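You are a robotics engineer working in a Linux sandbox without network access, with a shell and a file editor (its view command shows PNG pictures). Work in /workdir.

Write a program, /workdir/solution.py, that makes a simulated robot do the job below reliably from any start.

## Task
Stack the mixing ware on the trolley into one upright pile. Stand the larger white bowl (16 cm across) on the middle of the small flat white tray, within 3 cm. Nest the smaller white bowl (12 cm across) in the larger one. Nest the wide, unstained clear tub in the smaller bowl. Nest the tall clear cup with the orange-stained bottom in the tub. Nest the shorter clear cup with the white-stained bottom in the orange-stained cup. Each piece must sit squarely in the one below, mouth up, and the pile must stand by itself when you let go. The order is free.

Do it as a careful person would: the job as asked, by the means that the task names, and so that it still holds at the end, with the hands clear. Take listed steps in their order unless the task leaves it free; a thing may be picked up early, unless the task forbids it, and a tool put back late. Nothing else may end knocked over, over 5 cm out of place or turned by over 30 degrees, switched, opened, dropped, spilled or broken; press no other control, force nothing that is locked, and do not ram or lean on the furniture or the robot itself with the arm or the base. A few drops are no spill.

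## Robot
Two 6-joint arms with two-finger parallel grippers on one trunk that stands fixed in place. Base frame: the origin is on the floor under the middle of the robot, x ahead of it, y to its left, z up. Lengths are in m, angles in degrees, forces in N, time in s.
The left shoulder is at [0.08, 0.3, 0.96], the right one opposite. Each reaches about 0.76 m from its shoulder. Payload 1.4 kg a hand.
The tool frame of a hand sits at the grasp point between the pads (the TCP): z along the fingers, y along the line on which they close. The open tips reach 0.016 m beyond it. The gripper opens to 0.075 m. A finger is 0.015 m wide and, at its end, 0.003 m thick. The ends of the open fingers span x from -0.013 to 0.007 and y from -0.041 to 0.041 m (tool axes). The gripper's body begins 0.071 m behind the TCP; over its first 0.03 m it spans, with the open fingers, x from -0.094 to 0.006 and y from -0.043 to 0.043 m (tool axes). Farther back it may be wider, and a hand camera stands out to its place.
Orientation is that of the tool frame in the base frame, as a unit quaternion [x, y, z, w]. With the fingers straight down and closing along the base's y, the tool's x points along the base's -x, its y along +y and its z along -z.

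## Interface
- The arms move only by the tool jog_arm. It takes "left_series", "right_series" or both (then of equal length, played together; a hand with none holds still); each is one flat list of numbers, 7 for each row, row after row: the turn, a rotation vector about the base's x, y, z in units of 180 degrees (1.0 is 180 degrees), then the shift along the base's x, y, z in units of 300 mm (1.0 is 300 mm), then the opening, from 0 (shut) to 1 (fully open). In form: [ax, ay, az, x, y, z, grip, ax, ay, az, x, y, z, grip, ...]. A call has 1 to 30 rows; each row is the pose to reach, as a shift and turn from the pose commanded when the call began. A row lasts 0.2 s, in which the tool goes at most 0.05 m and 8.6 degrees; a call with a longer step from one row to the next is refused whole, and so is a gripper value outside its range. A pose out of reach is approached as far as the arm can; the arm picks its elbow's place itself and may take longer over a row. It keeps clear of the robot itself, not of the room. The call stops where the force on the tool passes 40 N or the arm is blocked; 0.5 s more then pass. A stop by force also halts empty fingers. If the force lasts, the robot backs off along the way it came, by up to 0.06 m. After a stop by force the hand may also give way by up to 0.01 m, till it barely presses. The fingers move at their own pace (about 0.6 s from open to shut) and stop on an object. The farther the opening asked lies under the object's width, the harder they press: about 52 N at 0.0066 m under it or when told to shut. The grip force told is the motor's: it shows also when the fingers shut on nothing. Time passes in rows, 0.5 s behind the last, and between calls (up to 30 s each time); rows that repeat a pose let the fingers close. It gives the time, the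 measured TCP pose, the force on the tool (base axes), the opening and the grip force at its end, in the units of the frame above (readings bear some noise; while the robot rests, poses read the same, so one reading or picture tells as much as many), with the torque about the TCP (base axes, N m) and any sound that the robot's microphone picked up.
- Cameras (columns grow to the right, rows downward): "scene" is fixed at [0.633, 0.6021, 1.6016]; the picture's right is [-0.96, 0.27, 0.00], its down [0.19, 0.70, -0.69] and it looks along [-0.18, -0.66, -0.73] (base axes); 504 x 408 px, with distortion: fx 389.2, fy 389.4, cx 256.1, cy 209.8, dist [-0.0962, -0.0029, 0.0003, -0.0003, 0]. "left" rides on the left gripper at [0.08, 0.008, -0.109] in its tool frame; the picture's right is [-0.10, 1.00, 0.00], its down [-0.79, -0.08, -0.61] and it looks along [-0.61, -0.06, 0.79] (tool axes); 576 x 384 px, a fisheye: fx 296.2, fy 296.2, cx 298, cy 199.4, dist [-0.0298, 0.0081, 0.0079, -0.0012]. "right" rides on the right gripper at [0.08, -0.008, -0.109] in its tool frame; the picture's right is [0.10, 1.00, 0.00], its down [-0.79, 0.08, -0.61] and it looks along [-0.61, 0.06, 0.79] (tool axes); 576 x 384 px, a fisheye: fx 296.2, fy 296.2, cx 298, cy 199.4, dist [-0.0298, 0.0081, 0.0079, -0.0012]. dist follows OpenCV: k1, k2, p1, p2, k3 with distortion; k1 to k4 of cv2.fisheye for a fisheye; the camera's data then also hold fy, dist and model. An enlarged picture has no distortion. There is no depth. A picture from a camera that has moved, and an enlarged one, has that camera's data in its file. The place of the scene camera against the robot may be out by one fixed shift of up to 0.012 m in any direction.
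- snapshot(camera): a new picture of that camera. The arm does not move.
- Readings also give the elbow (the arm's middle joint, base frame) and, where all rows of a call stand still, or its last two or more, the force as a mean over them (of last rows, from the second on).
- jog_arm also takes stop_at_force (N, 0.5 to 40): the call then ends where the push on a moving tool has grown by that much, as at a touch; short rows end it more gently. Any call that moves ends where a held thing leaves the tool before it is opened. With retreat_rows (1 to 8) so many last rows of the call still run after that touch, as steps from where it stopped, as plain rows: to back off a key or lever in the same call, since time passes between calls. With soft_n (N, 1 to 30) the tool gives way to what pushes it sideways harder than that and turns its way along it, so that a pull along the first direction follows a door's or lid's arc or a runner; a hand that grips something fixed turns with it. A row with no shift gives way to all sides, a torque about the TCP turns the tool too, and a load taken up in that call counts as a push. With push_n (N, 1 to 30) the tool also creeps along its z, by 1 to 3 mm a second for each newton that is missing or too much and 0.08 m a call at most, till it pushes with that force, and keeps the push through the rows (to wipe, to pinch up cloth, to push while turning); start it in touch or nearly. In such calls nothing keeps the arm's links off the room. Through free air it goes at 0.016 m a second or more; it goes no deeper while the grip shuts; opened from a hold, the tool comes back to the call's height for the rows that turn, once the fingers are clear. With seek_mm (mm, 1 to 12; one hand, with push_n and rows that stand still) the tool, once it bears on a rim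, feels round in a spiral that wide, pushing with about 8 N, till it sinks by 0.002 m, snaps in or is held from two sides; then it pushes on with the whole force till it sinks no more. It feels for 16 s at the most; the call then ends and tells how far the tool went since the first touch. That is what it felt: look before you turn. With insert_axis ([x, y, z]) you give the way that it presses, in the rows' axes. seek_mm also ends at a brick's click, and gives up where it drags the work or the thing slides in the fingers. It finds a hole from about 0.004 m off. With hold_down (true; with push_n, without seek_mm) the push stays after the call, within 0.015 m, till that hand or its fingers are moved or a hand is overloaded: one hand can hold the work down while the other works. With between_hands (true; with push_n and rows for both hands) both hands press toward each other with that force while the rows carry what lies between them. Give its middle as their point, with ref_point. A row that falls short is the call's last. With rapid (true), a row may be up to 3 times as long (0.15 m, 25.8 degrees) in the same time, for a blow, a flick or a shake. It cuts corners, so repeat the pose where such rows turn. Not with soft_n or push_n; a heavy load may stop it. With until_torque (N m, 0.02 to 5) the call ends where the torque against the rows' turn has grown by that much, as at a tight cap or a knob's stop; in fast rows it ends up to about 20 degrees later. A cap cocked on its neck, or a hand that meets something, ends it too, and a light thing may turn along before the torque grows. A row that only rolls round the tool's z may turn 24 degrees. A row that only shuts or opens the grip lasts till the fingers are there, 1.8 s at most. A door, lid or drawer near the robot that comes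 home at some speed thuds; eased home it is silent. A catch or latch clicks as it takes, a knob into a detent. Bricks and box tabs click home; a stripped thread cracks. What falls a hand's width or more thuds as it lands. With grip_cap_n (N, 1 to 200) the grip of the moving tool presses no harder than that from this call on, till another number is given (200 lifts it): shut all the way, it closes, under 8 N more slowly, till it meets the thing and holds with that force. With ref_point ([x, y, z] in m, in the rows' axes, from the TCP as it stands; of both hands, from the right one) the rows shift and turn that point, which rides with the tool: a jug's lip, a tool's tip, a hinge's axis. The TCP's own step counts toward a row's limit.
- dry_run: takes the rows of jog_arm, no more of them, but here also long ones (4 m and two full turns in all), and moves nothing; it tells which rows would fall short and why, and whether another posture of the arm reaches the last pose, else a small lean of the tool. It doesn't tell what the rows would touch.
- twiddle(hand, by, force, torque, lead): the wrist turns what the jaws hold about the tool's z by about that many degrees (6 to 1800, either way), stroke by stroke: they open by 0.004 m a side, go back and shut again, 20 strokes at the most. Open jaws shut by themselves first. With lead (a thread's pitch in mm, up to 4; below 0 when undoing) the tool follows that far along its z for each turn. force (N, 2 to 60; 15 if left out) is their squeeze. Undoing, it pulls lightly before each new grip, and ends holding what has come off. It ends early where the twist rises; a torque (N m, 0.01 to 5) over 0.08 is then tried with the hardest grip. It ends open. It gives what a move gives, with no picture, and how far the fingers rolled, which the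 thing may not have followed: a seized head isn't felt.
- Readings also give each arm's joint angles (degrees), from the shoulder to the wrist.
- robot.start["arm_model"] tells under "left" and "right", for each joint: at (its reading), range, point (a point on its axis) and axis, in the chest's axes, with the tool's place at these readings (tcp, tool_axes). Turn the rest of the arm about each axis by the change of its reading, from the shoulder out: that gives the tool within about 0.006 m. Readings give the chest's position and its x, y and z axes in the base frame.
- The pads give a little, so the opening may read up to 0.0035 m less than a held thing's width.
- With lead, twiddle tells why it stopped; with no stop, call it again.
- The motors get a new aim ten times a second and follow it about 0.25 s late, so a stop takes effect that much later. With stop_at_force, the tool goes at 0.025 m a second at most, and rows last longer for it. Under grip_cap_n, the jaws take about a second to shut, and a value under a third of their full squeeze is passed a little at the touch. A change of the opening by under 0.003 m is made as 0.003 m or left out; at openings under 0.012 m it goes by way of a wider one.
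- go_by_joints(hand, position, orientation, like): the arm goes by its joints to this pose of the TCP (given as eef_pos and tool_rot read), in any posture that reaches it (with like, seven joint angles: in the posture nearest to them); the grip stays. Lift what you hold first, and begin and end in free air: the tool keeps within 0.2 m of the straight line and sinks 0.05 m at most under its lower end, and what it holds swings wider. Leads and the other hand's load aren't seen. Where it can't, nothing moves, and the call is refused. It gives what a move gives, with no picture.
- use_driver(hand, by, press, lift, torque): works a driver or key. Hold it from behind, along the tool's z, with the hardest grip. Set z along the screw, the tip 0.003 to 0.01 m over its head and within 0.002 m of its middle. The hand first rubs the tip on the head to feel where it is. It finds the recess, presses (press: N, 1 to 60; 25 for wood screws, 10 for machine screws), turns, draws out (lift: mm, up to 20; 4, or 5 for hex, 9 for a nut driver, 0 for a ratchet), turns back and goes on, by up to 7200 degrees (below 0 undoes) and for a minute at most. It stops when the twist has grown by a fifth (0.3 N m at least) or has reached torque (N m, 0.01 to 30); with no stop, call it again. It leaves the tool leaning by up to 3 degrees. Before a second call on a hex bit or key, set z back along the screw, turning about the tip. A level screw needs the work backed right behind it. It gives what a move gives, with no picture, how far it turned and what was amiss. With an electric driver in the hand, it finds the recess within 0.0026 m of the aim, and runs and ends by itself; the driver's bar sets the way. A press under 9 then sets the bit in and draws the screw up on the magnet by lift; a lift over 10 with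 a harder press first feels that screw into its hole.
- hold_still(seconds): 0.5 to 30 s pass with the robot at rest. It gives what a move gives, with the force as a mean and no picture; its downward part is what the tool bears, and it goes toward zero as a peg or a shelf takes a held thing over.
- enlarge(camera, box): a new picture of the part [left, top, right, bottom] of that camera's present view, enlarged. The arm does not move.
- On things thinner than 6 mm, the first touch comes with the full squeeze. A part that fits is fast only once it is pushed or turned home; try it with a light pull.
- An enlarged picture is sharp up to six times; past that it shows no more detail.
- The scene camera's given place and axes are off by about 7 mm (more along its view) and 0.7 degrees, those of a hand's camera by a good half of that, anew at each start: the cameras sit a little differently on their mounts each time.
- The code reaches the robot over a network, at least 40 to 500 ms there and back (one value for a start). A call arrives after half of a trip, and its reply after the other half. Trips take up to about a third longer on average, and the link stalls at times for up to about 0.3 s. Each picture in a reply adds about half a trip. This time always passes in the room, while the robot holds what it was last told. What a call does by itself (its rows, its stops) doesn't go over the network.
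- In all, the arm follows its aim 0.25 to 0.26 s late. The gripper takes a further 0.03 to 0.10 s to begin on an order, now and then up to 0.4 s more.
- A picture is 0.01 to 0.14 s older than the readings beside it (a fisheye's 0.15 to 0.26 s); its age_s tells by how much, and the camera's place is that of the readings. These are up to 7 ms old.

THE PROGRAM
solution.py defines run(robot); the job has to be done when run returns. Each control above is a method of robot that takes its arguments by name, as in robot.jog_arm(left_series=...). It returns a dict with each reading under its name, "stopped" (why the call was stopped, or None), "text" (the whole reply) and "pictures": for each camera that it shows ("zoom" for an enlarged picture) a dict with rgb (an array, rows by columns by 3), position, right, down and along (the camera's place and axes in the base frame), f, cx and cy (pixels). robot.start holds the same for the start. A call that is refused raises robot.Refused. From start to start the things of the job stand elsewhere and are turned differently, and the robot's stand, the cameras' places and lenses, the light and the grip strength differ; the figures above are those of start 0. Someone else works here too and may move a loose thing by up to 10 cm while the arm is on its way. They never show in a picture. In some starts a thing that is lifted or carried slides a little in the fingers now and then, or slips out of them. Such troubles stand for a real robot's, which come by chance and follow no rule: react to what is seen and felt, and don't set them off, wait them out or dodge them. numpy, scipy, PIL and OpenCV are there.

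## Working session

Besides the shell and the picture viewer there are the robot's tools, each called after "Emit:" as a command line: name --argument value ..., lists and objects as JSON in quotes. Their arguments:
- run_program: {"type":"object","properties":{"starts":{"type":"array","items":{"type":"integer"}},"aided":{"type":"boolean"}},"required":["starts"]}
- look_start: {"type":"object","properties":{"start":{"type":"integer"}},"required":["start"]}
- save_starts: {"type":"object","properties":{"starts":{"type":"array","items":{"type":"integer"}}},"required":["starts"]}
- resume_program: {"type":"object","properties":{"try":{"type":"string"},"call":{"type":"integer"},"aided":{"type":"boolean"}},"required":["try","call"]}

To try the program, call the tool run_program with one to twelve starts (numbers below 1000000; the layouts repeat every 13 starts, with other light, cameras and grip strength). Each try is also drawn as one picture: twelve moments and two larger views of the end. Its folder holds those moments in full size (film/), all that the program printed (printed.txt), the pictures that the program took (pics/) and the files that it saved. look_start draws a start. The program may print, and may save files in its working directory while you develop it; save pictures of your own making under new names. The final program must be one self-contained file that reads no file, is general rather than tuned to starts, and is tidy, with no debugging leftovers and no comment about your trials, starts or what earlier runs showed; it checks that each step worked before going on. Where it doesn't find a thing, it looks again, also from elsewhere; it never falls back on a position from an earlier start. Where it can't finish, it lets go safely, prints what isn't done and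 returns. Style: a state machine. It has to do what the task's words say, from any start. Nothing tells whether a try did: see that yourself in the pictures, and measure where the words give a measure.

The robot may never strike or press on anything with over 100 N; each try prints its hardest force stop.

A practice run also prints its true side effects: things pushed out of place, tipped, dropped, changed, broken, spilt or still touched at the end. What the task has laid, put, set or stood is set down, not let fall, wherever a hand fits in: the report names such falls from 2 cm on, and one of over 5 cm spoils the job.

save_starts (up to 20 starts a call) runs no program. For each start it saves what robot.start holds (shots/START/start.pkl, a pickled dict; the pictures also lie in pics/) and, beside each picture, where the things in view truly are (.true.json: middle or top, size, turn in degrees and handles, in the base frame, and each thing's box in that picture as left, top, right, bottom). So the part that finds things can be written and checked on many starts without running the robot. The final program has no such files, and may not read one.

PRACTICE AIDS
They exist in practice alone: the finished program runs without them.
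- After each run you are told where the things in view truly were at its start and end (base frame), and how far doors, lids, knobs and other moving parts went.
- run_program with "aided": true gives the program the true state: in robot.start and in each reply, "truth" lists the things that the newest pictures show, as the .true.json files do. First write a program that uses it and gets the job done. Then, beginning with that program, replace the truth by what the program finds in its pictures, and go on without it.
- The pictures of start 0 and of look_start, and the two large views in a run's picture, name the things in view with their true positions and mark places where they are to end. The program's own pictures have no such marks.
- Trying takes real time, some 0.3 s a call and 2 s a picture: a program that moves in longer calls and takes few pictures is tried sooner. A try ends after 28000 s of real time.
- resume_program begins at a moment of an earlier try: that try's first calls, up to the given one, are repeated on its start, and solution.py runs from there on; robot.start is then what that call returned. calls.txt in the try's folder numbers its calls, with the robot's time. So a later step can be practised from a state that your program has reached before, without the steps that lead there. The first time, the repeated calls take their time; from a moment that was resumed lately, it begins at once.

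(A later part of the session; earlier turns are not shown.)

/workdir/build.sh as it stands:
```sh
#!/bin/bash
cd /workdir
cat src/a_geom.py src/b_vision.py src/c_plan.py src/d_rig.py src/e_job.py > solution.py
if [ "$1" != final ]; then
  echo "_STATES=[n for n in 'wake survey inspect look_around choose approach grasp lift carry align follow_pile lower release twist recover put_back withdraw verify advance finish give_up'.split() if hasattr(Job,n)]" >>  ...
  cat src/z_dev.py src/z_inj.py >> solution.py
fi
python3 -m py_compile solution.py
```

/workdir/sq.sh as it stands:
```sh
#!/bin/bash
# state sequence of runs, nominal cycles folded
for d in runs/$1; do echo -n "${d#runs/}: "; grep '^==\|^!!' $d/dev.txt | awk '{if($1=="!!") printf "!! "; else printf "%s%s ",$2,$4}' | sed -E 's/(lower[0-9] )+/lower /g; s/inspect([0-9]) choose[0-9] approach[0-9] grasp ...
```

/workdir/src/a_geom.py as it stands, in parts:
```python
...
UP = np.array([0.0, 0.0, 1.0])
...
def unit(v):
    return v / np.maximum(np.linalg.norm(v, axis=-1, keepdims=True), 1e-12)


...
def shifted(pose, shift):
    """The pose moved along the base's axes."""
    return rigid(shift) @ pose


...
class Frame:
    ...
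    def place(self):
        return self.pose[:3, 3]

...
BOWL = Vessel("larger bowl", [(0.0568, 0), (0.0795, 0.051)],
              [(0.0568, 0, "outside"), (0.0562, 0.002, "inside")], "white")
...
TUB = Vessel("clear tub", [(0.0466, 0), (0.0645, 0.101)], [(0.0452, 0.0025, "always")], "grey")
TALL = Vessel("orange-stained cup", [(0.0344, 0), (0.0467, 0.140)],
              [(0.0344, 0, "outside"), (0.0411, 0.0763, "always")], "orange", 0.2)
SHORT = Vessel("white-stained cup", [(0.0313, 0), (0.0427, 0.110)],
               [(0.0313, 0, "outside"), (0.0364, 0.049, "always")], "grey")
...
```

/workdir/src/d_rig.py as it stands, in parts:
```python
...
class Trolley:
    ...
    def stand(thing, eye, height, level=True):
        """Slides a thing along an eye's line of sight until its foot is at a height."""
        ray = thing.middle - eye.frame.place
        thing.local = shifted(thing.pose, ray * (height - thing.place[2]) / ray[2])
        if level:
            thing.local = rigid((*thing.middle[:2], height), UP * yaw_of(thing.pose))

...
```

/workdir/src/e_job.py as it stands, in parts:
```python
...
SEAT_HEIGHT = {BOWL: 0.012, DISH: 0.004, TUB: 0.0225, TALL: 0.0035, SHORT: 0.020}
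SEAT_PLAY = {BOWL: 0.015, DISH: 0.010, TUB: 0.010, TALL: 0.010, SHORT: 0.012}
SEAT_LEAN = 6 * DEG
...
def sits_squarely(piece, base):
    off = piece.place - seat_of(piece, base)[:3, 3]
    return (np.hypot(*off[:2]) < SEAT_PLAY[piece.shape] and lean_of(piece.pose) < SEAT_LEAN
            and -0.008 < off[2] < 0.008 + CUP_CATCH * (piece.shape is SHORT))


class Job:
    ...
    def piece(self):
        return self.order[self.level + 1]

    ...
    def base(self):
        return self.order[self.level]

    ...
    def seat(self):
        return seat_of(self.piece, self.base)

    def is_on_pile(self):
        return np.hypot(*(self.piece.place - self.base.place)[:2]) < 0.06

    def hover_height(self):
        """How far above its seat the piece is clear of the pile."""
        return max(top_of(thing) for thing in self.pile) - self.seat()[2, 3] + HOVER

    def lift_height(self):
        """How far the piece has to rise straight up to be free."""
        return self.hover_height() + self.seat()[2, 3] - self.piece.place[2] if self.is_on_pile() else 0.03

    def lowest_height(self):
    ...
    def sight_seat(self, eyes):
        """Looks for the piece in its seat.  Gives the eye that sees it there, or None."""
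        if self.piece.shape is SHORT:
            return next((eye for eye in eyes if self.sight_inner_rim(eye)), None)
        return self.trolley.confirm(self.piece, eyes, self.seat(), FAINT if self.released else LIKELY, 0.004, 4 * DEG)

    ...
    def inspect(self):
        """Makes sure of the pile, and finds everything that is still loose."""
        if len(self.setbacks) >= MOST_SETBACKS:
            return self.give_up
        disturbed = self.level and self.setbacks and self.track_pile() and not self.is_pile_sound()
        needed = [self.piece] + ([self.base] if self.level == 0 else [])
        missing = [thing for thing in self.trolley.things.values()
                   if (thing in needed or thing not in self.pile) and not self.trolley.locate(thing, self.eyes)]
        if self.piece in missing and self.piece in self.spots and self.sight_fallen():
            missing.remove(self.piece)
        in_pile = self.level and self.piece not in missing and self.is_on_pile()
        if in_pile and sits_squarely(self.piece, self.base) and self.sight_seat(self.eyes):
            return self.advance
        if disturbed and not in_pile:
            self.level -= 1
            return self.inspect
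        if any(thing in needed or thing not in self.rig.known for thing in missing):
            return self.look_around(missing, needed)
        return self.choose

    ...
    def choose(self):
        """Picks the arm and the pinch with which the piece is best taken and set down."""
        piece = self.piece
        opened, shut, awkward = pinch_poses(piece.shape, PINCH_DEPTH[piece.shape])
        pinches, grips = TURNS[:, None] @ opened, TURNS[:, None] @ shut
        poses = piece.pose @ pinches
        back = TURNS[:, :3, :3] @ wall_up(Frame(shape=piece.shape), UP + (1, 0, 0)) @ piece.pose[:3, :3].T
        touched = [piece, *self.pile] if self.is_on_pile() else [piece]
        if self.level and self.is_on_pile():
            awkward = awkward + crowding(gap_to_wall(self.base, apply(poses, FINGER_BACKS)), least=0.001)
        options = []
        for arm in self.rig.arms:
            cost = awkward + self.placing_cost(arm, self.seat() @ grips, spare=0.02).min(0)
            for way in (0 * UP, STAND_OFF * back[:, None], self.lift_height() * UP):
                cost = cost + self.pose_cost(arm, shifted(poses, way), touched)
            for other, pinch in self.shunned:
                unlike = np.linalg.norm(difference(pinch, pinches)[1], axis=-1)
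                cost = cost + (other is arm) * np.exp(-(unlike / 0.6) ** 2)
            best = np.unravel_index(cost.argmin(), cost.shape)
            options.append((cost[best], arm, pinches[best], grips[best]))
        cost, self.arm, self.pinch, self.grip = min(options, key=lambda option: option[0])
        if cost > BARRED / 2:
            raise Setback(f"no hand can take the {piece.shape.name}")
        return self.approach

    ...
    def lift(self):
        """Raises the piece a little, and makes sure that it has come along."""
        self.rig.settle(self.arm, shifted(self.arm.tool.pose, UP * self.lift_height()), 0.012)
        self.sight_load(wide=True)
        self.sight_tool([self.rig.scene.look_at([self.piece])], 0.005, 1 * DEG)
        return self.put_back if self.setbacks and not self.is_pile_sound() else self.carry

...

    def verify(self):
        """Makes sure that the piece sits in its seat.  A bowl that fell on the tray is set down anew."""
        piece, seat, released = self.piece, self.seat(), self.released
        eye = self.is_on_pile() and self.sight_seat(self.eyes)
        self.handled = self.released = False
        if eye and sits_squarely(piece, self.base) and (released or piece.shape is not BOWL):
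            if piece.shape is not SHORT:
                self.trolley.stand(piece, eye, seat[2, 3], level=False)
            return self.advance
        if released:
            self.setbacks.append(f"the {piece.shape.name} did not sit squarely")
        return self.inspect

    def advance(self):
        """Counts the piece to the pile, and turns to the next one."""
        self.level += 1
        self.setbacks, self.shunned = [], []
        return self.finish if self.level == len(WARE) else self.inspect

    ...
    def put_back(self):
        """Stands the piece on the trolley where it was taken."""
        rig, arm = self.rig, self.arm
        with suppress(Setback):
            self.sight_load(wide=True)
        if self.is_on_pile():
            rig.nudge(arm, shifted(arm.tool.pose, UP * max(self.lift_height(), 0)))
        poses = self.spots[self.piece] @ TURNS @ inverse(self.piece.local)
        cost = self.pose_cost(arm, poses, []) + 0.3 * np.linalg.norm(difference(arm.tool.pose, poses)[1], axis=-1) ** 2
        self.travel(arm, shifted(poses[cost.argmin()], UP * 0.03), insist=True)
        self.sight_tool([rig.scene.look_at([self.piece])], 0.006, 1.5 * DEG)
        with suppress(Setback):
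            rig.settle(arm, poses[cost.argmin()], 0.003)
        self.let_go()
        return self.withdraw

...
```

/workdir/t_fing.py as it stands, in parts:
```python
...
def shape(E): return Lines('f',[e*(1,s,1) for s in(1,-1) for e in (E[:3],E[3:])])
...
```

```bash
cd /workdir && ./sq.sh '023*' | cut -c1-700; awk '/INJECT/{f=1} f' runs/023_start43/dev.txt | grep -v 'jog' | awk '/== advance level 1/{exit} {print}' | sed -E 's/ +/ /g' | cut -c1-200 | grep -E '^==|^!!|\| bowl|^ bowl|^ dish|setbacks' | awk '/^==/{printf "%s ",$2; next} {print}' | head -70
```

```text
023_start39:  . inspect1 choose1 approach1 grasp1 lift1 carry1 !! recover1 withdraw1 verify1 inspect1 advance1 . . . finish5 
023_start40:  . inspect1 choose1 approach1 grasp1 lift1 carry1 !! recover1 withdraw1 verify1 inspect1 advance1 . . . finish5 
023_start42:  . inspect1 choose1 approach1 grasp1 lift1 carry1 !! recover1 withdraw1 verify1 inspect1 advance1 inspect2 choose2 approach2 !! recover2 withdraw2 . . . finish5 
023_start43:  . inspect1 choose1 approach1 grasp1 lift1 carry1 !! recover1 withdraw1 verify1 inspect1 . inspect1 choose1 approach1 grasp1 lift1 carry1 align1 follow_pile1 put_back1 withdraw1 verify1 inspect1 . inspect1 choose1 approach1 grasp1 lift1 carry1 align1 follow_pile1 carry1 align1 lower release1 withdraw1 verify1 advance1 . . . finish5 
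023_start45:  . inspect1 choose1 approach1 grasp1 lift1 carry1 !! recover1 withdraw1 verify1 inspect1 advance1 . . inspect4 choose4 approach4 grasp4 lift4 carry4 align4 lower release4 twist4 lower release4 withdraw4 verify4 advance4 finish5 
023_start46:  . inspect1 choose1 approach1 grasp1 lift1 carry1 !! recover1 withdraw1 verify1 inspect1 advance1 . . inspect4 choose4 approach4 grasp4 lift4 carry4 align4 lower release4 twist4 lower release4 withdraw4 verify4 advance4 finish5 
023_start48:  . inspect1 choose1 approach1 grasp1 lift1 carry1 !! recover1 withdraw1 verify1 advance1 . . inspect4 choose4 approach4 grasp4 lift4 carry4 align4 lower release4 twist4 lower release4 withdraw4 verify4 advance4 finish5 
023_start50:  . inspect1 choose1 approach1 grasp1 lift1 carry1 !! recover1 withdraw1 verify1 inspect1 advance1 . . . finish5 
!! SETBACK carry level 1 Setback('injected slip')
recover withdraw verify inspect  #69 fit bowl in scene [ -6.4 -20.9 -3.1] [ 2.6 -2.4 0. ] bowl 0.27/1.0 | bowl [357. 52.2 834.4] lean 3.6 (true [352. 42. 838.] tilt 0 err [ 5. 10.2 -3.6])
 #71 fit bowl in scene [-0.3 0.6 -0.3] [0. 0. 0.] bowl 0.77/1.0 | bowl [354.7 45.6 837.2] lean 0.0 (true [352. 42. 838.] tilt 0 err [ 2.7 3.6 -0.8])
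 bowl [354.9 45.5 837.5] lean 0.0 (true [352. 42. 838.] tilt 0 err [ 2.9 3.5 -0.5])
 dish [356.8 185.7 822.5] lean 0.0 (true [355. 181. 824.] tilt 2 err [ 1.8 4.7 -1.5])
 setbacks ['injected slip']
inspect  #81 fit bowl in scene [-0.2 0.1 -0.2] [ 0. -0. 0.] bowl 0.77/1.0 | bowl [354.7 45.6 837.3] lean 0.0 (true [352. 42. 838.] tilt 0 err [ 2.7 3.6 -0.7])
 bowl [354.7 45.6 837.3] lean 0.0 (true [352. 42. 838.] tilt 0 err [ 2.7 3.6 -0.7])
 dish [356.9 185.7 822.5] lean 0.0 (true [355. 181. 824.] tilt 2 err [ 1.9 4.7 -1.5])
 setbacks ['injected slip']
choose approach  #88 fit cam/tool in hand [-0. 0.3 -0.2] [ 0.1 -0. -0. ] bowl 0.74/0.9 | bowl [354.7 45.6 837.3] lean 0.0 (true [352. 42. 838.] tilt 0 err [ 2.7 3.6 -0.7])
grasp  #91 fit cam/tool in hand [-0. 0.2 -0.2] [ 0. 0. -0.] bowl 0.71/0.9 | bowl [354.7 45.6 837.3] lean 0.0 (true [352. 42. 838.] tilt 0 err [ 2.7 3.6 -0.7])
lift  #97 fit bowl in hand [-2.7 0.5 0.2] [ 0.9 -2. -5.6] bowl 0.70/0.9 | bowl [347.6 40.7 863.1] lean 1.9 (true [344. 37. 863.] tilt 2 err [3.6 3.7 0.1])
 #98 fit cam/tool in scene [0. 1. 0.3] [-0. -0.1 0.1] bowl 0.78/1.0 | bowl [346.9 41.2 862.3] lean 2.0 (true [344. 37. 863.] tilt 2 err [ 2.9 4.2 -0.7])
carry align  #100 fit bowl in hand [-0.1 0. 0.2] [ 0. 0.1 -0. ] bowl 0.69/0.9 | bowl [357.6 69.7 855.8] lean 1.4 (true [355. 65. 856.] tilt 2 err [ 2.6 4.7 -0.2])
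 #101 fit cam/tool in scene [0.4 0.1 0.3] [-0.5 -0. 0.2] bowl 0.77/1.0 bowl 0.72/0.6 | bowl [357.4 69.5 854.7] lean 1.7 (true [355. 65. 856.] tilt 2 err [ 2.4 4.5 -1.3])
lower  #105 fit bowl in hand [-0. 0. 0.] [0. 0. 0.] bowl 0.69/0.9 | bowl [361.5 73.7 851.4] lean 0.4 (true [360. 69. 853.] tilt 0 err [ 1.5 4.7 -1.6])
 #106 fit cam/tool in scene [ 0.1 -0.1 0. ] [ 0.1 -0. -0. ] bowl 0.74/1.0 bowl 0.71/0.6 | bowl [361.6 73.6 851.5] lean 0.4 (true [360. 69. 853.] tilt 0 err [ 1.6 4.6 -1.5])
release withdraw verify  #114 fit bowl in scene [ 2.2 -1.3 -1. ] [-0. -0. 0.] bowl 0.77/1.0 | bowl [363.7 71.7 836.5] lean 0.0 (true [361. 68. 838.] tilt 0 err [ 2.7 3.7 -1.5])
advance inspect  bowl [364.5 71.3 837.5] lean 0.0 (true [361. 68. 838.] tilt 0 err [ 3.5 3.3 -0.5])
 dish [357.8 199.3 822.5] lean 0.0 (true [355. 195. 823.] tilt 0 err [ 2.8 4.3 -0.5])
choose approach grasp lift carry align follow_pile  #139 fit bowl in scene [ -0.4 -12.5 -0.7] [0. 0.1 0. ] bowl 0.81/0.8 | bowl [364.1 58.8 836.8] lean 0.0 (true [362. 55. 838.] tilt 0 err [ 2.1 3.8 -1.2])
put_back withdraw verify inspect  #151 fit bowl in scene [-0.6 0.3 -0.9] [-0. -0.1 0. ] bowl 0.80/1.0 | bowl [364. 58.8 836.6] lean 0.1 (true [362. 55. 838.] tilt 0 err [ 2. 3.8 -1.4])
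 bowl [364.7 58.5 837.5] lean 0.1 (true [362. 55. 838.] tilt 0 err [ 2.7 3.5 -0.5])
 dish [357.6 201.6 822.5] lean 0.0 (true [355. 198. 823.] tilt 0 err [ 2.6 3.6 -0.5])
 setbacks ['the larger bowl is not where it was']
inspect  #158 fit bowl in scene [-0.6 0.3 -0.8] [-0. 0. 0.] bowl 0.82/1.0 | bowl [364. 58.7 836.7] lean 0.1 (true [362. 55. 838.] tilt 0 err [ 2. 3.7 -1.3])
 bowl [364. 58.7 836.7] lean 0.1 (true [362. 55. 838.] tilt 0 err [ 2. 3.7 -1.3])
 dish [357.7 201.6 822.5] lean 0.0 (true [355. 198. 823.] tilt 0 err [ 2.7 3.6 -0.5])
 setbacks ['the larger bowl is not where it was']
choose approach  #165 fit cam/tool in hand [ 0.2 -0.1 0.2] [-0.1 -0. 0. ] bowl 0.74/0.9 | bowl [364. 58.7 836.7] lean 0.1 (true [362. 55. 838.] tilt 0 err [ 2. 3.7 -1.3])
grasp  #168 fit cam/tool in hand [ 0. -0.1 0.2] [-0.1 -0. 0. ] bowl 0.72/1.0 | bowl [364. 58.7 836.7] lean 0.1 (true [362. 55. 838.] tilt 0 err [ 2. 3.7 -1.3])
lift  #173 fit bowl in hand [-0.6 -0. -1.8] [-1.5 -1.4 -1.8] bowl 0.76/1.0 | bowl [360. 59.1 858.7] lean 1.3 (true [357. 55. 858.] tilt 1 err [3. 4.1 0.7])
 #174 fit cam/tool in scene [-0.2 -1.3 0.9] [ 0.1 0. -0. ] bowl 0.78/1.0 | bowl [359. 59.1 857.3] lean 1.2 (true [357. 55. 859.] tilt 1 err [ 2. 4.1 -1.7])
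carry align  #176 fit bowl in hand [-0. 0. -0.2] [-0. 0. 0.] bowl 0.73/0.9 | bowl [354.9 78.4 848.6] lean 2.3 (true [352. 74. 851.] tilt 2 err [ 2.9 4.4 -2.4])
 #177 fit cam/tool in scene [-0.9 0. -0.7] [ 0.1 -0.1 -0. ] bowl 0.77/1.0 bowl 0.74/1.0 | bowl [354.2 77.9 849.4] lean 2.4 (true [352. 74. 851.] tilt 2 err [ 2.2 3.9 -1.6])
lower  #181 fit bowl in hand [0. 0. 0.1] [0.2 0.1 0. ] bowl 0.73/0.9 | bowl [362.5 74.6 851.1] lean 0.1 (true [361. 70. 852.] tilt 0 err [ 1.5 4.6 -0.9])
 #182 fit cam/tool in scene [-0. 0.2 0.4] [-0. -0.1 0. ] bowl 0.77/1.0 bowl 0.78/1.0 | bowl [362.6 74.3 850.9] lean 0.2 (true [361. 70. 852.] tilt 0 err [ 1.6 4.3 -1.1])
release withdraw verify  #189 fit bowl in scene [ 1.2 -0.6 -0.8] [ 0. -0. 0.] bowl 0.78/1.0 | bowl [363.5 72.6 836.7] lean 0.0 (true [361. 69. 838.] tilt 0 err [ 2.5 3.6 -1.3])
advance inspect  bowl [364.1 72.3 837.5] lean 0.0 (true [361. 69. 838.] tilt 0 err [ 3.1 3.3 -0.5])
 dish [357.6 202.1 822.5] lean 0.0 (true [355. 198. 823.] tilt 0 err [ 2.6 4.1 -0.5])
choose approach grasp lift carry align follow_pile  #213 fit bowl in scene [ 0.5 -10.8 0.1] [-0. -0. 0.] bowl 0.85/0.8 | bowl [364.6 61.5 837.6] lean 0.0 (true [361. 58. 838.] tilt 0 err [ 3.6 3.5 -0.4])
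carry align lower lower release withdraw verify 
```

View /workdir/runs/023_start50/film.png

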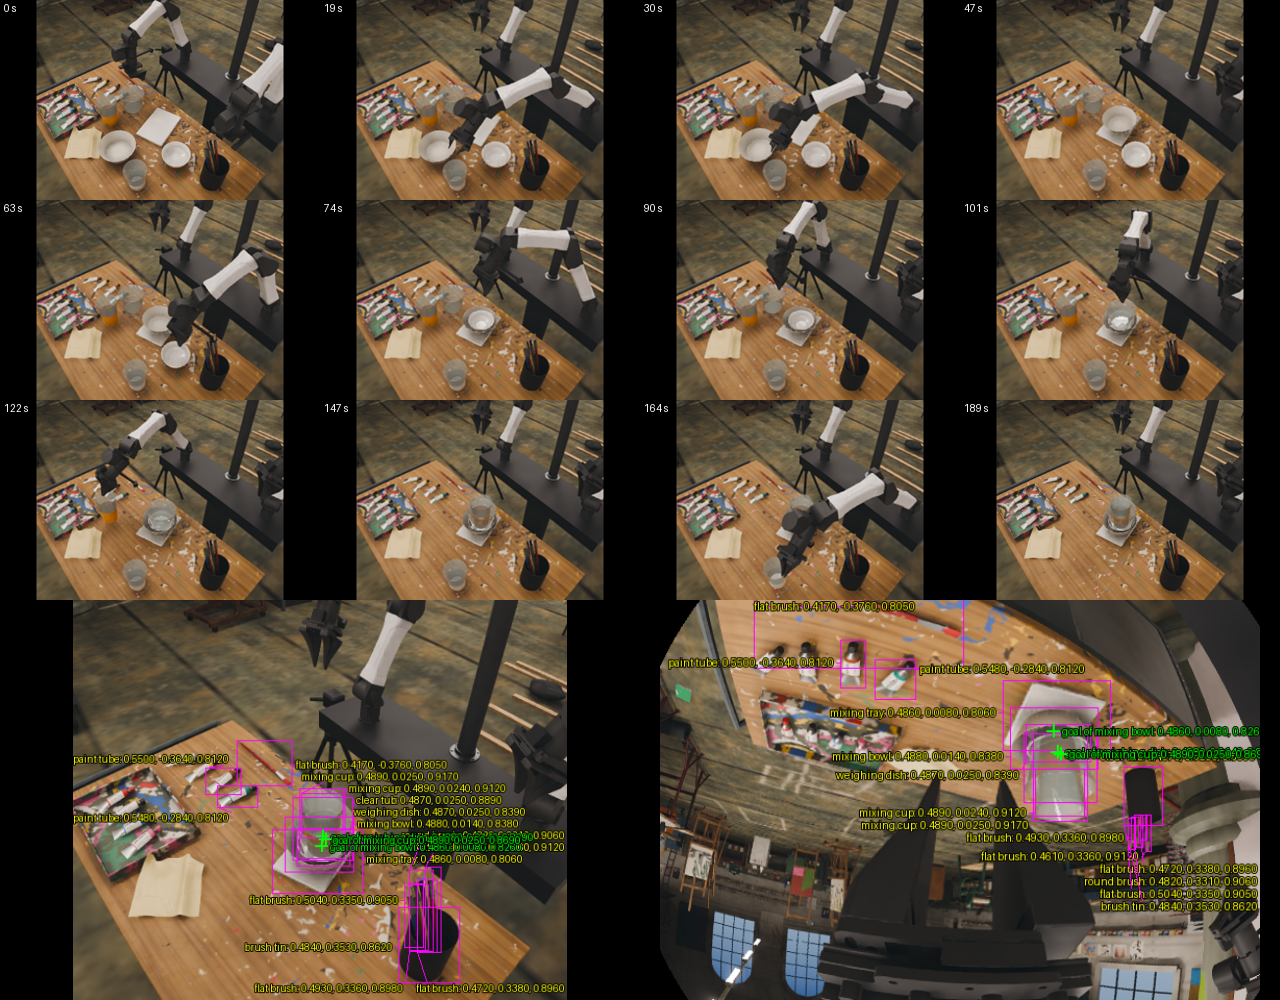

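```bash
cd /workdir && python3 - <<'EOF'
p='src/e_job.py'
s=open(p).read()
def rep(a,b):
    global s
    assert s.count(a)==1,(s.count(a),a)
    s=s.replace(a,b)
rep("DISH: 0.010, TUB: 0.010, TALL: 0.010, SHORT: 0.012}","DISH: 0.013, TUB: 0.010, TALL: 0.010, SHORT: 0.012}")
rep('''    def is_on_pile(self):
        return np.hypot(*(self.piece.place - self.base.place)[:2]) < 0.06
''','''    def aside(self):
        """The level way from the pile's middle to the piece."""
        return (self.piece.place - self.base.place) * (1, 1, 0)

    def is_on_pile(self):
        return np.linalg.norm(self.aside()) < 0.06

    def may_stay(self):
        """Whether the piece sits well enough.  One that has fallen there is rather set down anew."""
        centred = self.piece.shape is not BOWL and np.linalg.norm(self.aside()) < 0.005
        return sits_squarely(self.piece, self.base) and (self.released or centred or len(self.setbacks) > 3)
''')
rep('''    def lift_height(self):
        """How far the piece has to rise straight up to be free."""
        return self.hover_height() + self.seat()[2, 3] - self.piece.place[2] if self.is_on_pile() else 0.03
''','''    def way_out(self):
        """The shift that frees the piece: up out of the pile, or a little up and out from under the bowl's rim."""
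        if self.is_on_pile():
            return UP * max(self.hover_height() + self.seat()[2, 3] - self.piece.place[2], 0)
        overlap = BOWL.radius + self.piece.shape.radius + 0.008 - np.linalg.norm(self.aside())
        return UP * 0.03 + unit(self.aside()) * (max(overlap, 0) if self.level else 0)
''')
rep("self.lift_height() * UP):","self.way_out()):")
rep("shifted(self.arm.tool.pose, UP * self.lift_height())","shifted(self.arm.tool.pose, self.way_out())")
rep("shifted(arm.tool.pose, UP * max(self.lift_height(), 0))","shifted(arm.tool.pose, self.way_out())")
rep("if in_pile and sits_squarely(self.piece, self.base) and self.sight_seat(self.eyes):","if in_pile and self.may_stay() and self.sight_seat(self.eyes):")
old=s[s.index("    def verify(self):"):s.index("    def advance(self):")]
rep(old,'''    def verify(self):
        """Makes sure that the piece sits in its seat."""
        eye = self.is_on_pile() and self.sight_seat(self.eyes)
        seated = eye and self.may_stay()
        if seated and self.piece.shape is not SHORT:
            self.trolley.stand(self.piece, eye, self.seat()[2, 3], level=False)
        if self.released and not seated:
            self.setbacks.append(f"the {self.piece.shape.name} did not sit squarely")
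        self.handled = self.released = False
        return self.advance if seated else self.inspect

''')
open(p,'w').write(s)
EOF
grep -n lift_height src/*.py t_*.py | head; python3 mkinj.py '42:1,carry,0.72' '39:1,carry,0.66' '40:1,carry,0.7' '43:1,carry,0.55' '45:1,carry,0.64' '46:1,carry,0.68' '48:1,carry,0.78' '50:1,carry,0.75' && ./build.sh
```

```text
(no output)
```

Emit:
run_program --starts '[42,39,40,43,45,46,48,50]' --aided true

```text
start 42: the program ran to its end; ended at 259 s after 289 calls; force stops 0; side effects: none; picture: runs/024_start42/film.png
truly, at the start (base frame, m): mixing bowl middle [0.71, 0.0, 0.826], turned 90.0 degrees; mixing tray middle [0.416, -0.005, 0.806], turned 164.0 degrees; weighing dish middle [0.428, 0.178, 0.823], turned 100.0 degrees; clear tub middle [0.52, -0.18, 0.85], turned 90.0 degrees; mixing cup middle [0.66, -0.16, 0.87], turned 90.0 degrees; mixing cup middle [0.702, 0.236, 0.855], turned -94.0 degrees; flat brush middle [0.417, -0.376, 0.805], turned 94.0 degrees; flat brush middle [0.461, 0.336, 0.912], turned -96.0 degrees; paint tube middle [0.548, -0.284, 0.812], turned 173.0 degrees; flat brush middle [0.472, 0.338, 0.896], turned -95.0 degrees; paint tube middle [0.55, -0.364, 0.812], turned -171.0 degrees; round brush middle [0.482, 0.331, 0.906], turned -94.0 degrees; brush tin middle [0.484, 0.353, 0.862], turned 90.0 degrees; flat brush middle [0.493, 0.336, 0.898], turned -93.0 degrees; flat brush middle [0.504, 0.335, 0.905], turned -92.0 degrees; paint tube middle [0.582, -0.442, 0.812], turned -173.0 degrees
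truly, at the end (base frame, m): mixing bowl middle [0.411, 0.008, 0.838], turned 98.0 degrees; mixing tray middle [0.416, -0.005, 0.806], turned 164.0 degrees; weighing dish middle [0.41, 0.008, 0.839], turned 109.0 degrees; clear tub middle [0.409, 0.008, 0.889], turned 109.0 degrees; mixing cup middle [0.41, 0.009, 0.912], turned 82.0 degrees; mixing cup middle [0.41, 0.009, 0.917], turned -98.0 degrees; flat brush middle [0.461, 0.336, 0.912], turned -96.0 degrees; flat brush middle [0.472, 0.338, 0.896], turned -95.0 degrees; round brush middle [0.482, 0.331, 0.906], turned -94.0 degrees; flat brush middle [0.493, 0.336, 0.898], turned -93.0 degrees; flat brush middle [0.504, 0.335, 0.905], turned -92.0 degrees; brush tin middle [0.484, 0.353, 0.862], turned 90.0 degrees; flat brush middle [0.417, -0.376, 0.805], turned 94.0 degrees; paint tube middle [0.548, -0.284, 0.812], turned 173.0 degrees; paint tube middle [0.55, -0.364, 0.812], turned -171.0 degrees
SB approach 1 the smaller bowl is not where it was
SB carry 1 injected slip
follow_pile 1
Done: the pile stands 1.7 cm from the middle of the tray.

start 39: the program ran to its end; ended at 218 s after 243 calls; force stops 0; side effects: none; picture: runs/024_start39/film.png
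truly, at the start (base frame, m): mixing bowl middle [0.728, 0.017, 0.826], turned -8.0 degrees; mixing tray middle [0.458, 0.014, 0.806], turned -168.0 degrees; weighing dish middle [0.484, 0.186, 0.823], turned 174.0 degrees; clear tub middle [0.52, -0.18, 0.85], turned 90.0 degrees; mixing cup middle [0.66, -0.16, 0.87], turned 90.0 degrees; mixing cup middle [0.632, 0.289, 0.855], turned 163.0 degrees; flat brush middle [0.417, -0.376, 0.805], turned 94.0 degrees; flat brush middle [0.461, 0.336, 0.912], turned -96.0 degrees; paint tube middle [0.548, -0.284, 0.812], turned 173.0 degrees; paint tube middle [0.55, -0.364, 0.812], turned -171.0 degrees; round brush middle [0.482, 0.331, 0.906], turned -94.0 degrees; brush tin middle [0.484, 0.353, 0.862], turned 90.0 degrees; flat brush middle [0.493, 0.336, 0.898], turned -93.0 degrees; flat brush middle [0.504, 0.335, 0.905], turned -92.0 degrees; paint tube middle [0.582, -0.442, 0.812], turned -173.0 degrees; paint tube middle [0.604, -0.52, 0.812], turned 151.0 degrees
truly, at the end (base frame, m): mixing bowl middle [0.457, 0.015, 0.838], turned -10.0 degrees; mixing tray middle [0.458, 0.014, 0.806], turned -168.0 degrees; weighing dish middle [0.459, 0.016, 0.839], turned 132.0 degrees; clear tub middle [0.459, 0.017, 0.889], turned 139.0 degrees; mixing cup middle [0.458, 0.015, 0.912], turned 109.0 degrees; mixing cup middle [0.458, 0.015, 0.917], turned 109.0 degrees; flat brush middle [0.461, 0.336, 0.912], turned -96.0 degrees; flat brush middle [0.472, 0.338, 0.896], turned -95.0 degrees; round brush middle [0.482, 0.331, 0.906], turned -94.0 degrees; flat brush middle [0.493, 0.336, 0.898], turned -93.0 degrees; flat brush middle [0.504, 0.335, 0.905], turned -92.0 degrees; brush tin middle [0.484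, 0.353, 0.862], turned 90.0 degrees; flat brush middle [0.417, -0.376, 0.805], turned 94.0 degrees; paint tube middle [0.548, -0.284, 0.812], turned 173.0 degrees; paint tube middle [0.55, -0.364, 0.812], turned -171.0 degrees
SB carry 1 injected slip
Done: the pile stands 0.2 cm from the middle of the tray.

start 40: the program ran to its end; ended at 104 s after 183 calls; force stops 0; side effects: none; picture: runs/024_start40/film.png
truly, at the start (base frame, m): mixing bowl middle [0.67, 0.038, 0.826], turned 84.0 degrees; mixing tray middle [0.48, 0.0, 0.806], turned 90.0 degrees; weighing dish middle [0.47, 0.2, 0.823], turned 90.0 degrees; clear tub middle [0.47, -0.18, 0.85], turned 90.0 degrees; mixing cup middle [0.629, -0.13, 0.87], turned -31.0 degrees; mixing cup middle [0.685, 0.205, 0.855], turned -35.0 degrees; flat brush middle [0.367, -0.376, 0.805], turned 94.0 degrees; flat brush middle [0.411, 0.336, 0.912], turned -96.0 degrees; round brush middle [0.432, 0.331, 0.906], turned -94.0 degrees; flat brush middle [0.422, 0.338, 0.896], turned -95.0 degrees; paint tube middle [0.498, -0.284, 0.812], turned 173.0 degrees; flat brush middle [0.443, 0.336, 0.898], turned -93.0 degrees; flat brush middle [0.454, 0.335, 0.905], turned -92.0 degrees; paint tube middle [0.5, -0.364, 0.812], turned -171.0 degrees; brush tin middle [0.434, 0.353, 0.862], turned 90.0 degrees; paint tube middle [0.532, -0.442, 0.812], turned -173.0 degrees
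truly, at the end (base frame, m): mixing bowl middle [0.478, 0.013, 0.838], turned 86.0 degrees; mixing tray middle [0.48, 0.0, 0.806], turned 90.0 degrees; weighing dish middle [0.483, 0.039, 0.848], turned 52.0 degrees; clear tub middle [0.47, -0.18, 0.85], turned 90.0 degrees; mixing cup middle [0.629, -0.13, 0.87], turned -31.0 degrees; mixing cup middle [0.685, 0.205, 0.855], turned -35.0 degrees; flat brush middle [0.411, 0.336, 0.912], turned -96.0 degrees; round brush middle [0.432, 0.331, 0.906], turned -94.0 degrees; flat brush middle [0.422, 0.338, 0.896], turned -95.0 degrees; flat brush middle [0.443, 0.336, 0.898], turned -93.0 degrees; flat brush middle [0.454, 0.335, 0.905], turned -92.0 degrees; brush tin middle [0.434, 0.353, 0.862], turned 90.0 degrees; flat brush middle [0.367, -0.376, 0.805], turned 94.0 degrees; paint tube middle [0.498, -0.284, 0.812], turned 173.0 degrees; paint tube middle [0.5, -0.364, 0.812], turned -171.0 degrees; paint tube middle [0.532, -0.442, 0.812], turned -173.0 degrees
SB approach 1 the smaller bowl is not where it was
SB carry 1 injected slip
SB choose 1 no hand can take the smaller bowl
SB choose 1 no hand can take the smaller bowl
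SB choose 1 no hand can take the smaller bowl
SB choose 1 no hand can take the smaller bowl
SB choose 1 no hand can take the smaller bowl
Stopped: no hand can take the smaller bowl.
Not done: the smaller bowl does not sit in its place on the larger bowl.
Not done: the clear tub does not sit in its place on the smaller bowl.
Not done: the orange-stained cup does not sit in its place on the clear tub.
Not done: the white-stained cup does not sit in its place on the orange-stained cup.

start 43: the program ran to its end; ended at 268 s after 277 calls; force stops 0; side effects: none; picture: runs/024_start43/film.png
truly, at the start (base frame, m): mixing bowl middle [0.633, 0.056, 0.826], turned 162.0 degrees; mixing tray middle [0.36, 0.069, 0.806], turned -162.0 degrees; weighing dish middle [0.42, 0.25, 0.823], turned 90.0 degrees; clear tub middle [0.42, -0.13, 0.85], turned 90.0 degrees; mixing cup middle [0.56, -0.11, 0.87], turned 90.0 degrees; mixing cup middle [0.649, 0.309, 0.855], turned -129.0 degrees; paint tube middle [0.45, -0.314, 0.812], turned -171.0 degrees; paint tube middle [0.448, -0.234, 0.812], turned 173.0 degrees; flat brush middle [0.317, -0.326, 0.805], turned 94.0 degrees; flat brush middle [0.404, 0.385, 0.905], turned -92.0 degrees; flat brush middle [0.393, 0.386, 0.898], turned -93.0 degrees; paint tube middle [0.482, -0.392, 0.812], turned -173.0 degrees; round brush middle [0.382, 0.381, 0.906], turned -94.0 degrees; brush tin middle [0.384, 0.403, 0.862], turned 90.0 degrees; flat brush middle [0.361, 0.386, 0.912], turned -96.0 degrees; paint tube middle [0.504, -0.47, 0.812], turned 151.0 degrees
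truly, at the end (base frame, m): mixing bowl middle [0.353, 0.069, 0.838], turned 175.0 degrees; mixing tray middle [0.36, 0.069, 0.806], turned -162.0 degrees; weighing dish middle [0.356, 0.067, 0.839], turned 59.0 degrees; clear tub middle [0.355, 0.067, 0.889], turned 111.0 degrees; mixing cup middle [0.357, 0.069, 0.912], turned 120.0 degrees; mixing cup middle [0.357, 0.069, 0.917], turned -132.0 degrees; flat brush middle [0.361, 0.386, 0.912], turned -96.0 degrees; round brush middle [0.382, 0.381, 0.906], turned -94.0 degrees; flat brush middle [0.372, 0.388, 0.896], turned -95.0 degrees; flat brush middle [0.404, 0.385, 0.905], turned -92.0 degrees; flat brush middle [0.393, 0.386, 0.898], turned -93.0 degrees; brush tin middle [0.384, 0.403, 0.862], turned 90.0 degrees; flat brush middle [0.317, -0.326, 0.805], turned 94.0 degrees; paint tube middle [0.45, -0.314, 0.812], turned -171.0 degrees; paint tube middle [0.448, -0.234, 0.812], turned 173.0 degrees; paint tube middle [0.482, -0.392, 0.812], turned -173.0 degrees
SB carry 1 injected slip
Done: the pile stands 0.6 cm from the middle of the tray.

start 45: the program ran to its end; ended at 202 s after 251 calls; force stops 0; side effects: none; picture: runs/024_start45/film.png
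truly, at the start (base frame, m): mixing bowl middle [0.721, 0.092, 0.826], turned 124.0 degrees; mixing tray middle [0.463, 0.095, 0.806], turned -2.0 degrees; weighing dish middle [0.47, 0.25, 0.823], turned 90.0 degrees; clear tub middle [0.47, -0.13, 0.85], turned 90.0 degrees; mixing cup middle [0.61, -0.11, 0.87], turned 90.0 degrees; mixing cup middle [0.726, 0.266, 0.855], turned -168.0 degrees; flat brush middle [0.367, -0.326, 0.805], turned 94.0 degrees; paint tube middle [0.5, -0.314, 0.812], turned -171.0 degrees; flat brush middle [0.411, 0.386, 0.912], turned -96.0 degrees; paint tube middle [0.498, -0.234, 0.812], turned 173.0 degrees; flat brush middle [0.422, 0.388, 0.896], turned -95.0 degrees; round brush middle [0.432, 0.381, 0.906], turned -94.0 degrees; flat brush middle [0.443, 0.386, 0.898], turned -93.0 degrees; brush tin middle [0.434, 0.403, 0.862], turned 90.0 degrees; flat brush middle [0.454, 0.385, 0.905], turned -92.0 degrees; paint tube middle [0.532, -0.392, 0.812], turned -173.0 degrees
truly, at the end (base frame, m): mixing bowl middle [0.465, 0.112, 0.838], turned 134.0 degrees; mixing tray middle [0.463, 0.095, 0.806], turned -2.0 degrees; weighing dish middle [0.465, 0.254, 0.823], turned -167.0 degrees; clear tub middle [0.47, -0.13, 0.85], turned 90.0 degrees; mixing cup middle [0.61, -0.11, 0.87], turned 90.0 degrees; mixing cup middle [0.726, 0.266, 0.855], turned -168.0 degrees; flat brush middle [0.411, 0.386, 0.912], turned -96.0 degrees; round brush middle [0.432, 0.381, 0.906], turned -94.0 degrees; flat brush middle [0.422, 0.388, 0.896], turned -95.0 degrees; flat brush middle [0.443, 0.386, 0.898], turned -93.0 degrees; flat brush middle [0.454, 0.385, 0.905], turned -92.0 degrees; flat brush middle [0.367, -0.326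, 0.805], turned 94.0 degrees; brush tin middle [0.434, 0.403, 0.862], turned 90.0 degrees; paint tube middle [0.5, -0.314, 0.812], turned -171.0 degrees; paint tube middle [0.498, -0.234, 0.812], turned 173.0 degrees; paint tube middle [0.532, -0.392, 0.812], turned -173.0 degrees
SB carry 1 injected slip
SB approach 1 the smaller bowl is not where it was
SB approach 1 the smaller bowl is not where it was
SB approach 1 the smaller bowl is not where it was
SB approach 1 the smaller bowl is not where it was
SB approach 1 the smaller bowl is not where it was
follow_pile 1
Stopped: the larger bowl is not where it was.
Not done: the smaller bowl does not sit in its place on the larger bowl.
Not done: the clear tub does not sit in its place on the smaller bowl.
Not done: the orange-stained cup does not sit in its place on the clear tub.
Not done: the white-stained cup does not sit in its place on the orange-stained cup.

start 46: the program ran to its end; ended at 237 s after 239 calls; force stops 0; side effects: none; picture: runs/024_start46/film.png
truly, at the start (base frame, m): mixing bowl middle [0.734, 0.033, 0.826], turned -85.0 degrees; mixing tray middle [0.494, 0.016, 0.806], turned -163.0 degrees; weighing dish middle [0.52, 0.2, 0.823], turned 90.0 degrees; clear tub middle [0.52, -0.18, 0.85], turned 90.0 degrees; mixing cup middle [0.66, -0.16, 0.87], turned 90.0 degrees; mixing cup middle [0.705, 0.218, 0.855], turned -113.0 degrees; flat brush middle [0.417, -0.376, 0.805], turned 94.0 degrees; flat brush middle [0.461, 0.336, 0.912], turned -96.0 degrees; paint tube middle [0.548, -0.284, 0.812], turned 173.0 degrees; flat brush middle [0.472, 0.338, 0.896], turned -95.0 degrees; paint tube middle [0.55, -0.364, 0.812], turned -171.0 degrees; round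 brush middle [0.482, 0.331, 0.906], turned -94.0 degrees; brush tin middle [0.484, 0.353, 0.862], turned 90.0 degrees; flat brush middle [0.493, 0.336, 0.898], turned -93.0 degrees; flat brush middle [0.504, 0.335, 0.905], turned -92.0 degrees; paint tube middle [0.582, -0.442, 0.812], turned -173.0 degrees
truly, at the end (base frame, m): mixing bowl middle [0.491, 0.013, 0.838], turned -89.0 degrees; mixing tray middle [0.494, 0.016, 0.806], turned -163.0 degrees; weighing dish middle [0.496, 0.014, 0.839], turned 71.0 degrees; clear tub middle [0.496, 0.014, 0.889], turned 120.0 degrees; mixing cup middle [0.496, 0.016, 0.912], turned 98.0 degrees; mixing cup middle [0.496, 0.016, 0.917], turned -118.0 degrees; flat brush middle [0.461, 0.336, 0.912], turned -96.0 degrees; flat brush middle [0.472, 0.338, 0.896], turned -95.0 degrees; round brush middle [0.482, 0.331, 0.906], turned -94.0 degrees; flat brush middle [0.493, 0.336, 0.898], turned -93.0 degrees; flat brush middle [0.504, 0.335, 0.905], turned -92.0 degrees; flat brush middle [0.417, -0.376, 0.805], turned 94.0 degrees; brush tin middle [0.484, 0.353, 0.862], turned 90.0 degrees; paint tube middle [0.548, -0.284, 0.812], turned 173.0 degrees; paint tube middle [0.55, -0.364, 0.812], turned -171.0 degrees
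SB carry 1 injected slip
Done: the pile stands 0.3 cm from the middle of the tray.

start 48: the program ran to its end; ended at 247 s after 265 calls; force stops 0; side effects: none; picture: runs/024_start48/film.png
truly, at the start (base frame, m): mixing bowl middle [0.684, 0.07, 0.826], turned -86.0 degrees; mixing tray middle [0.444, 0.074, 0.806], turned -92.0 degrees; weighing dish middle [0.47, 0.25, 0.823], turned 90.0 degrees; clear tub middle [0.47, -0.13, 0.85], turned 90.0 degrees; mixing cup middle [0.614, -0.077, 0.87], turned 88.0 degrees; mixing cup middle [0.637, 0.26, 0.855], turned -59.0 degrees; flat brush middle [0.367, -0.326, 0.805], turned 94.0 degrees; paint tube middle [0.5, -0.314, 0.812], turned -171.0 degrees; flat brush middle [0.412, 0.387, 0.91], turned -94.0 degrees; paint tube middle [0.498, -0.234, 0.812], turned 173.0 degrees; flat brush middle [0.423, 0.388, 0.896], turned -95.0 degrees; round brush middle [0.433, 0.381, 0.906], turned -94.0 degrees; flat brush middle [0.444, 0.386, 0.898], turned -93.0 degrees; brush tin middle [0.434, 0.403, 0.862], turned 91.0 degrees; flat brush middle [0.455, 0.385, 0.905], turned -91.0 degrees; paint tube middle [0.532, -0.392, 0.812], turned -173.0 degrees
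truly, at the end (base frame, m): mixing bowl middle [0.445, 0.076, 0.838], turned -86.0 degrees; mixing tray middle [0.444, 0.074, 0.806], turned -92.0 degrees; weighing dish middle [0.446, 0.076, 0.839], turned 25.0 degrees; clear tub middle [0.446, 0.076, 0.889], turned 90.0 degrees; mixing cup middle [0.447, 0.08, 0.912], turned 75.0 degrees; mixing cup middle [0.447, 0.08, 0.917], turned -69.0 degrees; flat brush middle [0.412, 0.387, 0.91], turned -94.0 degrees; round brush middle [0.433, 0.381, 0.906], turned -94.0 degrees; flat brush middle [0.423, 0.388, 0.896], turned -95.0 degrees; flat brush middle [0.444, 0.386, 0.898], turned -93.0 degrees; flat brush middle [0.455, 0.385, 0.905], turned -91.0 degrees; flat brush middle [0.367, -0.326, 0.805], turned 94.0 degrees; brush tin middle [0.434, 0.403, 0.862], turned 91.0 degrees; paint tube middle [0.5, -0.314, 0.812], turned -171.0 degrees; paint tube middle [0.498, -0.234, 0.812], turned 173.0 degrees; paint tube middle [0.532, -0.392, 0.812], turned -173.0 degrees
SB carry 1 injected slip
SB approach 3 the orange-stained cup is not where it was
twist 4
Done: the pile stands 0.1 cm from the middle of the tray.

start 50: the program ran to its end; ended at 213 s after 238 calls; force stops 0; side effects: none; picture: runs/024_start50/film.png
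truly, at the start (base frame, m): mixing bowl middle [0.714, 0.017, 0.826], turned 95.0 degrees; mixing tray middle [0.486, 0.008, 0.806], turned 23.0 degrees; weighing dish middle [0.536, 0.194, 0.823], turned -90.0 degrees; clear tub middle [0.52, -0.18, 0.85], turned 90.0 degrees; mixing cup middle [0.66, -0.16, 0.87], turned 90.0 degrees; mixing cup middle [0.725, 0.188, 0.855], turned -110.0 degrees; flat brush middle [0.417, -0.376, 0.805], turned 94.0 degrees; flat brush middle [0.461, 0.336, 0.912], turned -96.0 degrees; paint tube middle [0.548, -0.284, 0.812], turned 173.0 degrees; flat brush middle [0.472, 0.338, 0.896], turned -95.0 degrees; paint tube middle [0.55, -0.364, 0.812], turned -171.0 degrees; round brush middle [0.482, 0.331, 0.906], turned -94.0 degrees; brush tin middle [0.484, 0.353, 0.862], turned 90.0 degrees; flat brush middle [0.493, 0.336, 0.898], turned -93.0 degrees; flat brush middle [0.504, 0.335, 0.905], turned -92.0 degrees; paint tube middle [0.582, -0.442, 0.812], turned -173.0 degrees
truly, at the end (base frame, m): mixing bowl middle [0.489, 0.009, 0.838], turned 96.0 degrees; mixing tray middle [0.486, 0.008, 0.806], turned 23.0 degrees; weighing dish middle [0.489, 0.011, 0.839], turned -90.0 degrees; clear tub middle [0.489, 0.011, 0.889], turned 120.0 degrees; mixing cup middle [0.49, 0.014, 0.912], turned 119.0 degrees; mixing cup middle [0.49, 0.014, 0.917], turned -97.0 degrees; flat brush middle [0.461, 0.336, 0.912], turned -96.0 degrees; flat brush middle [0.472, 0.338, 0.896], turned -95.0 degrees; round brush middle [0.482, 0.331, 0.906], turned -94.0 degrees; flat brush middle [0.493, 0.336, 0.898], turned -93.0 degrees; flat brush middle [0.504, 0.335, 0.905], turned -92.0 degrees; brush tin middle [0.484, 0.353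, 0.862], turned 90.0 degrees; flat brush middle [0.417, -0.376, 0.805], turned 94.0 degrees; paint tube middle [0.548, -0.284, 0.812], turned 173.0 degrees; paint tube middle [0.55, -0.364, 0.812], turned -171.0 degrees
SB carry 1 injected slip
Done: the pile stands 0.2 cm from the middle of the tray.
```

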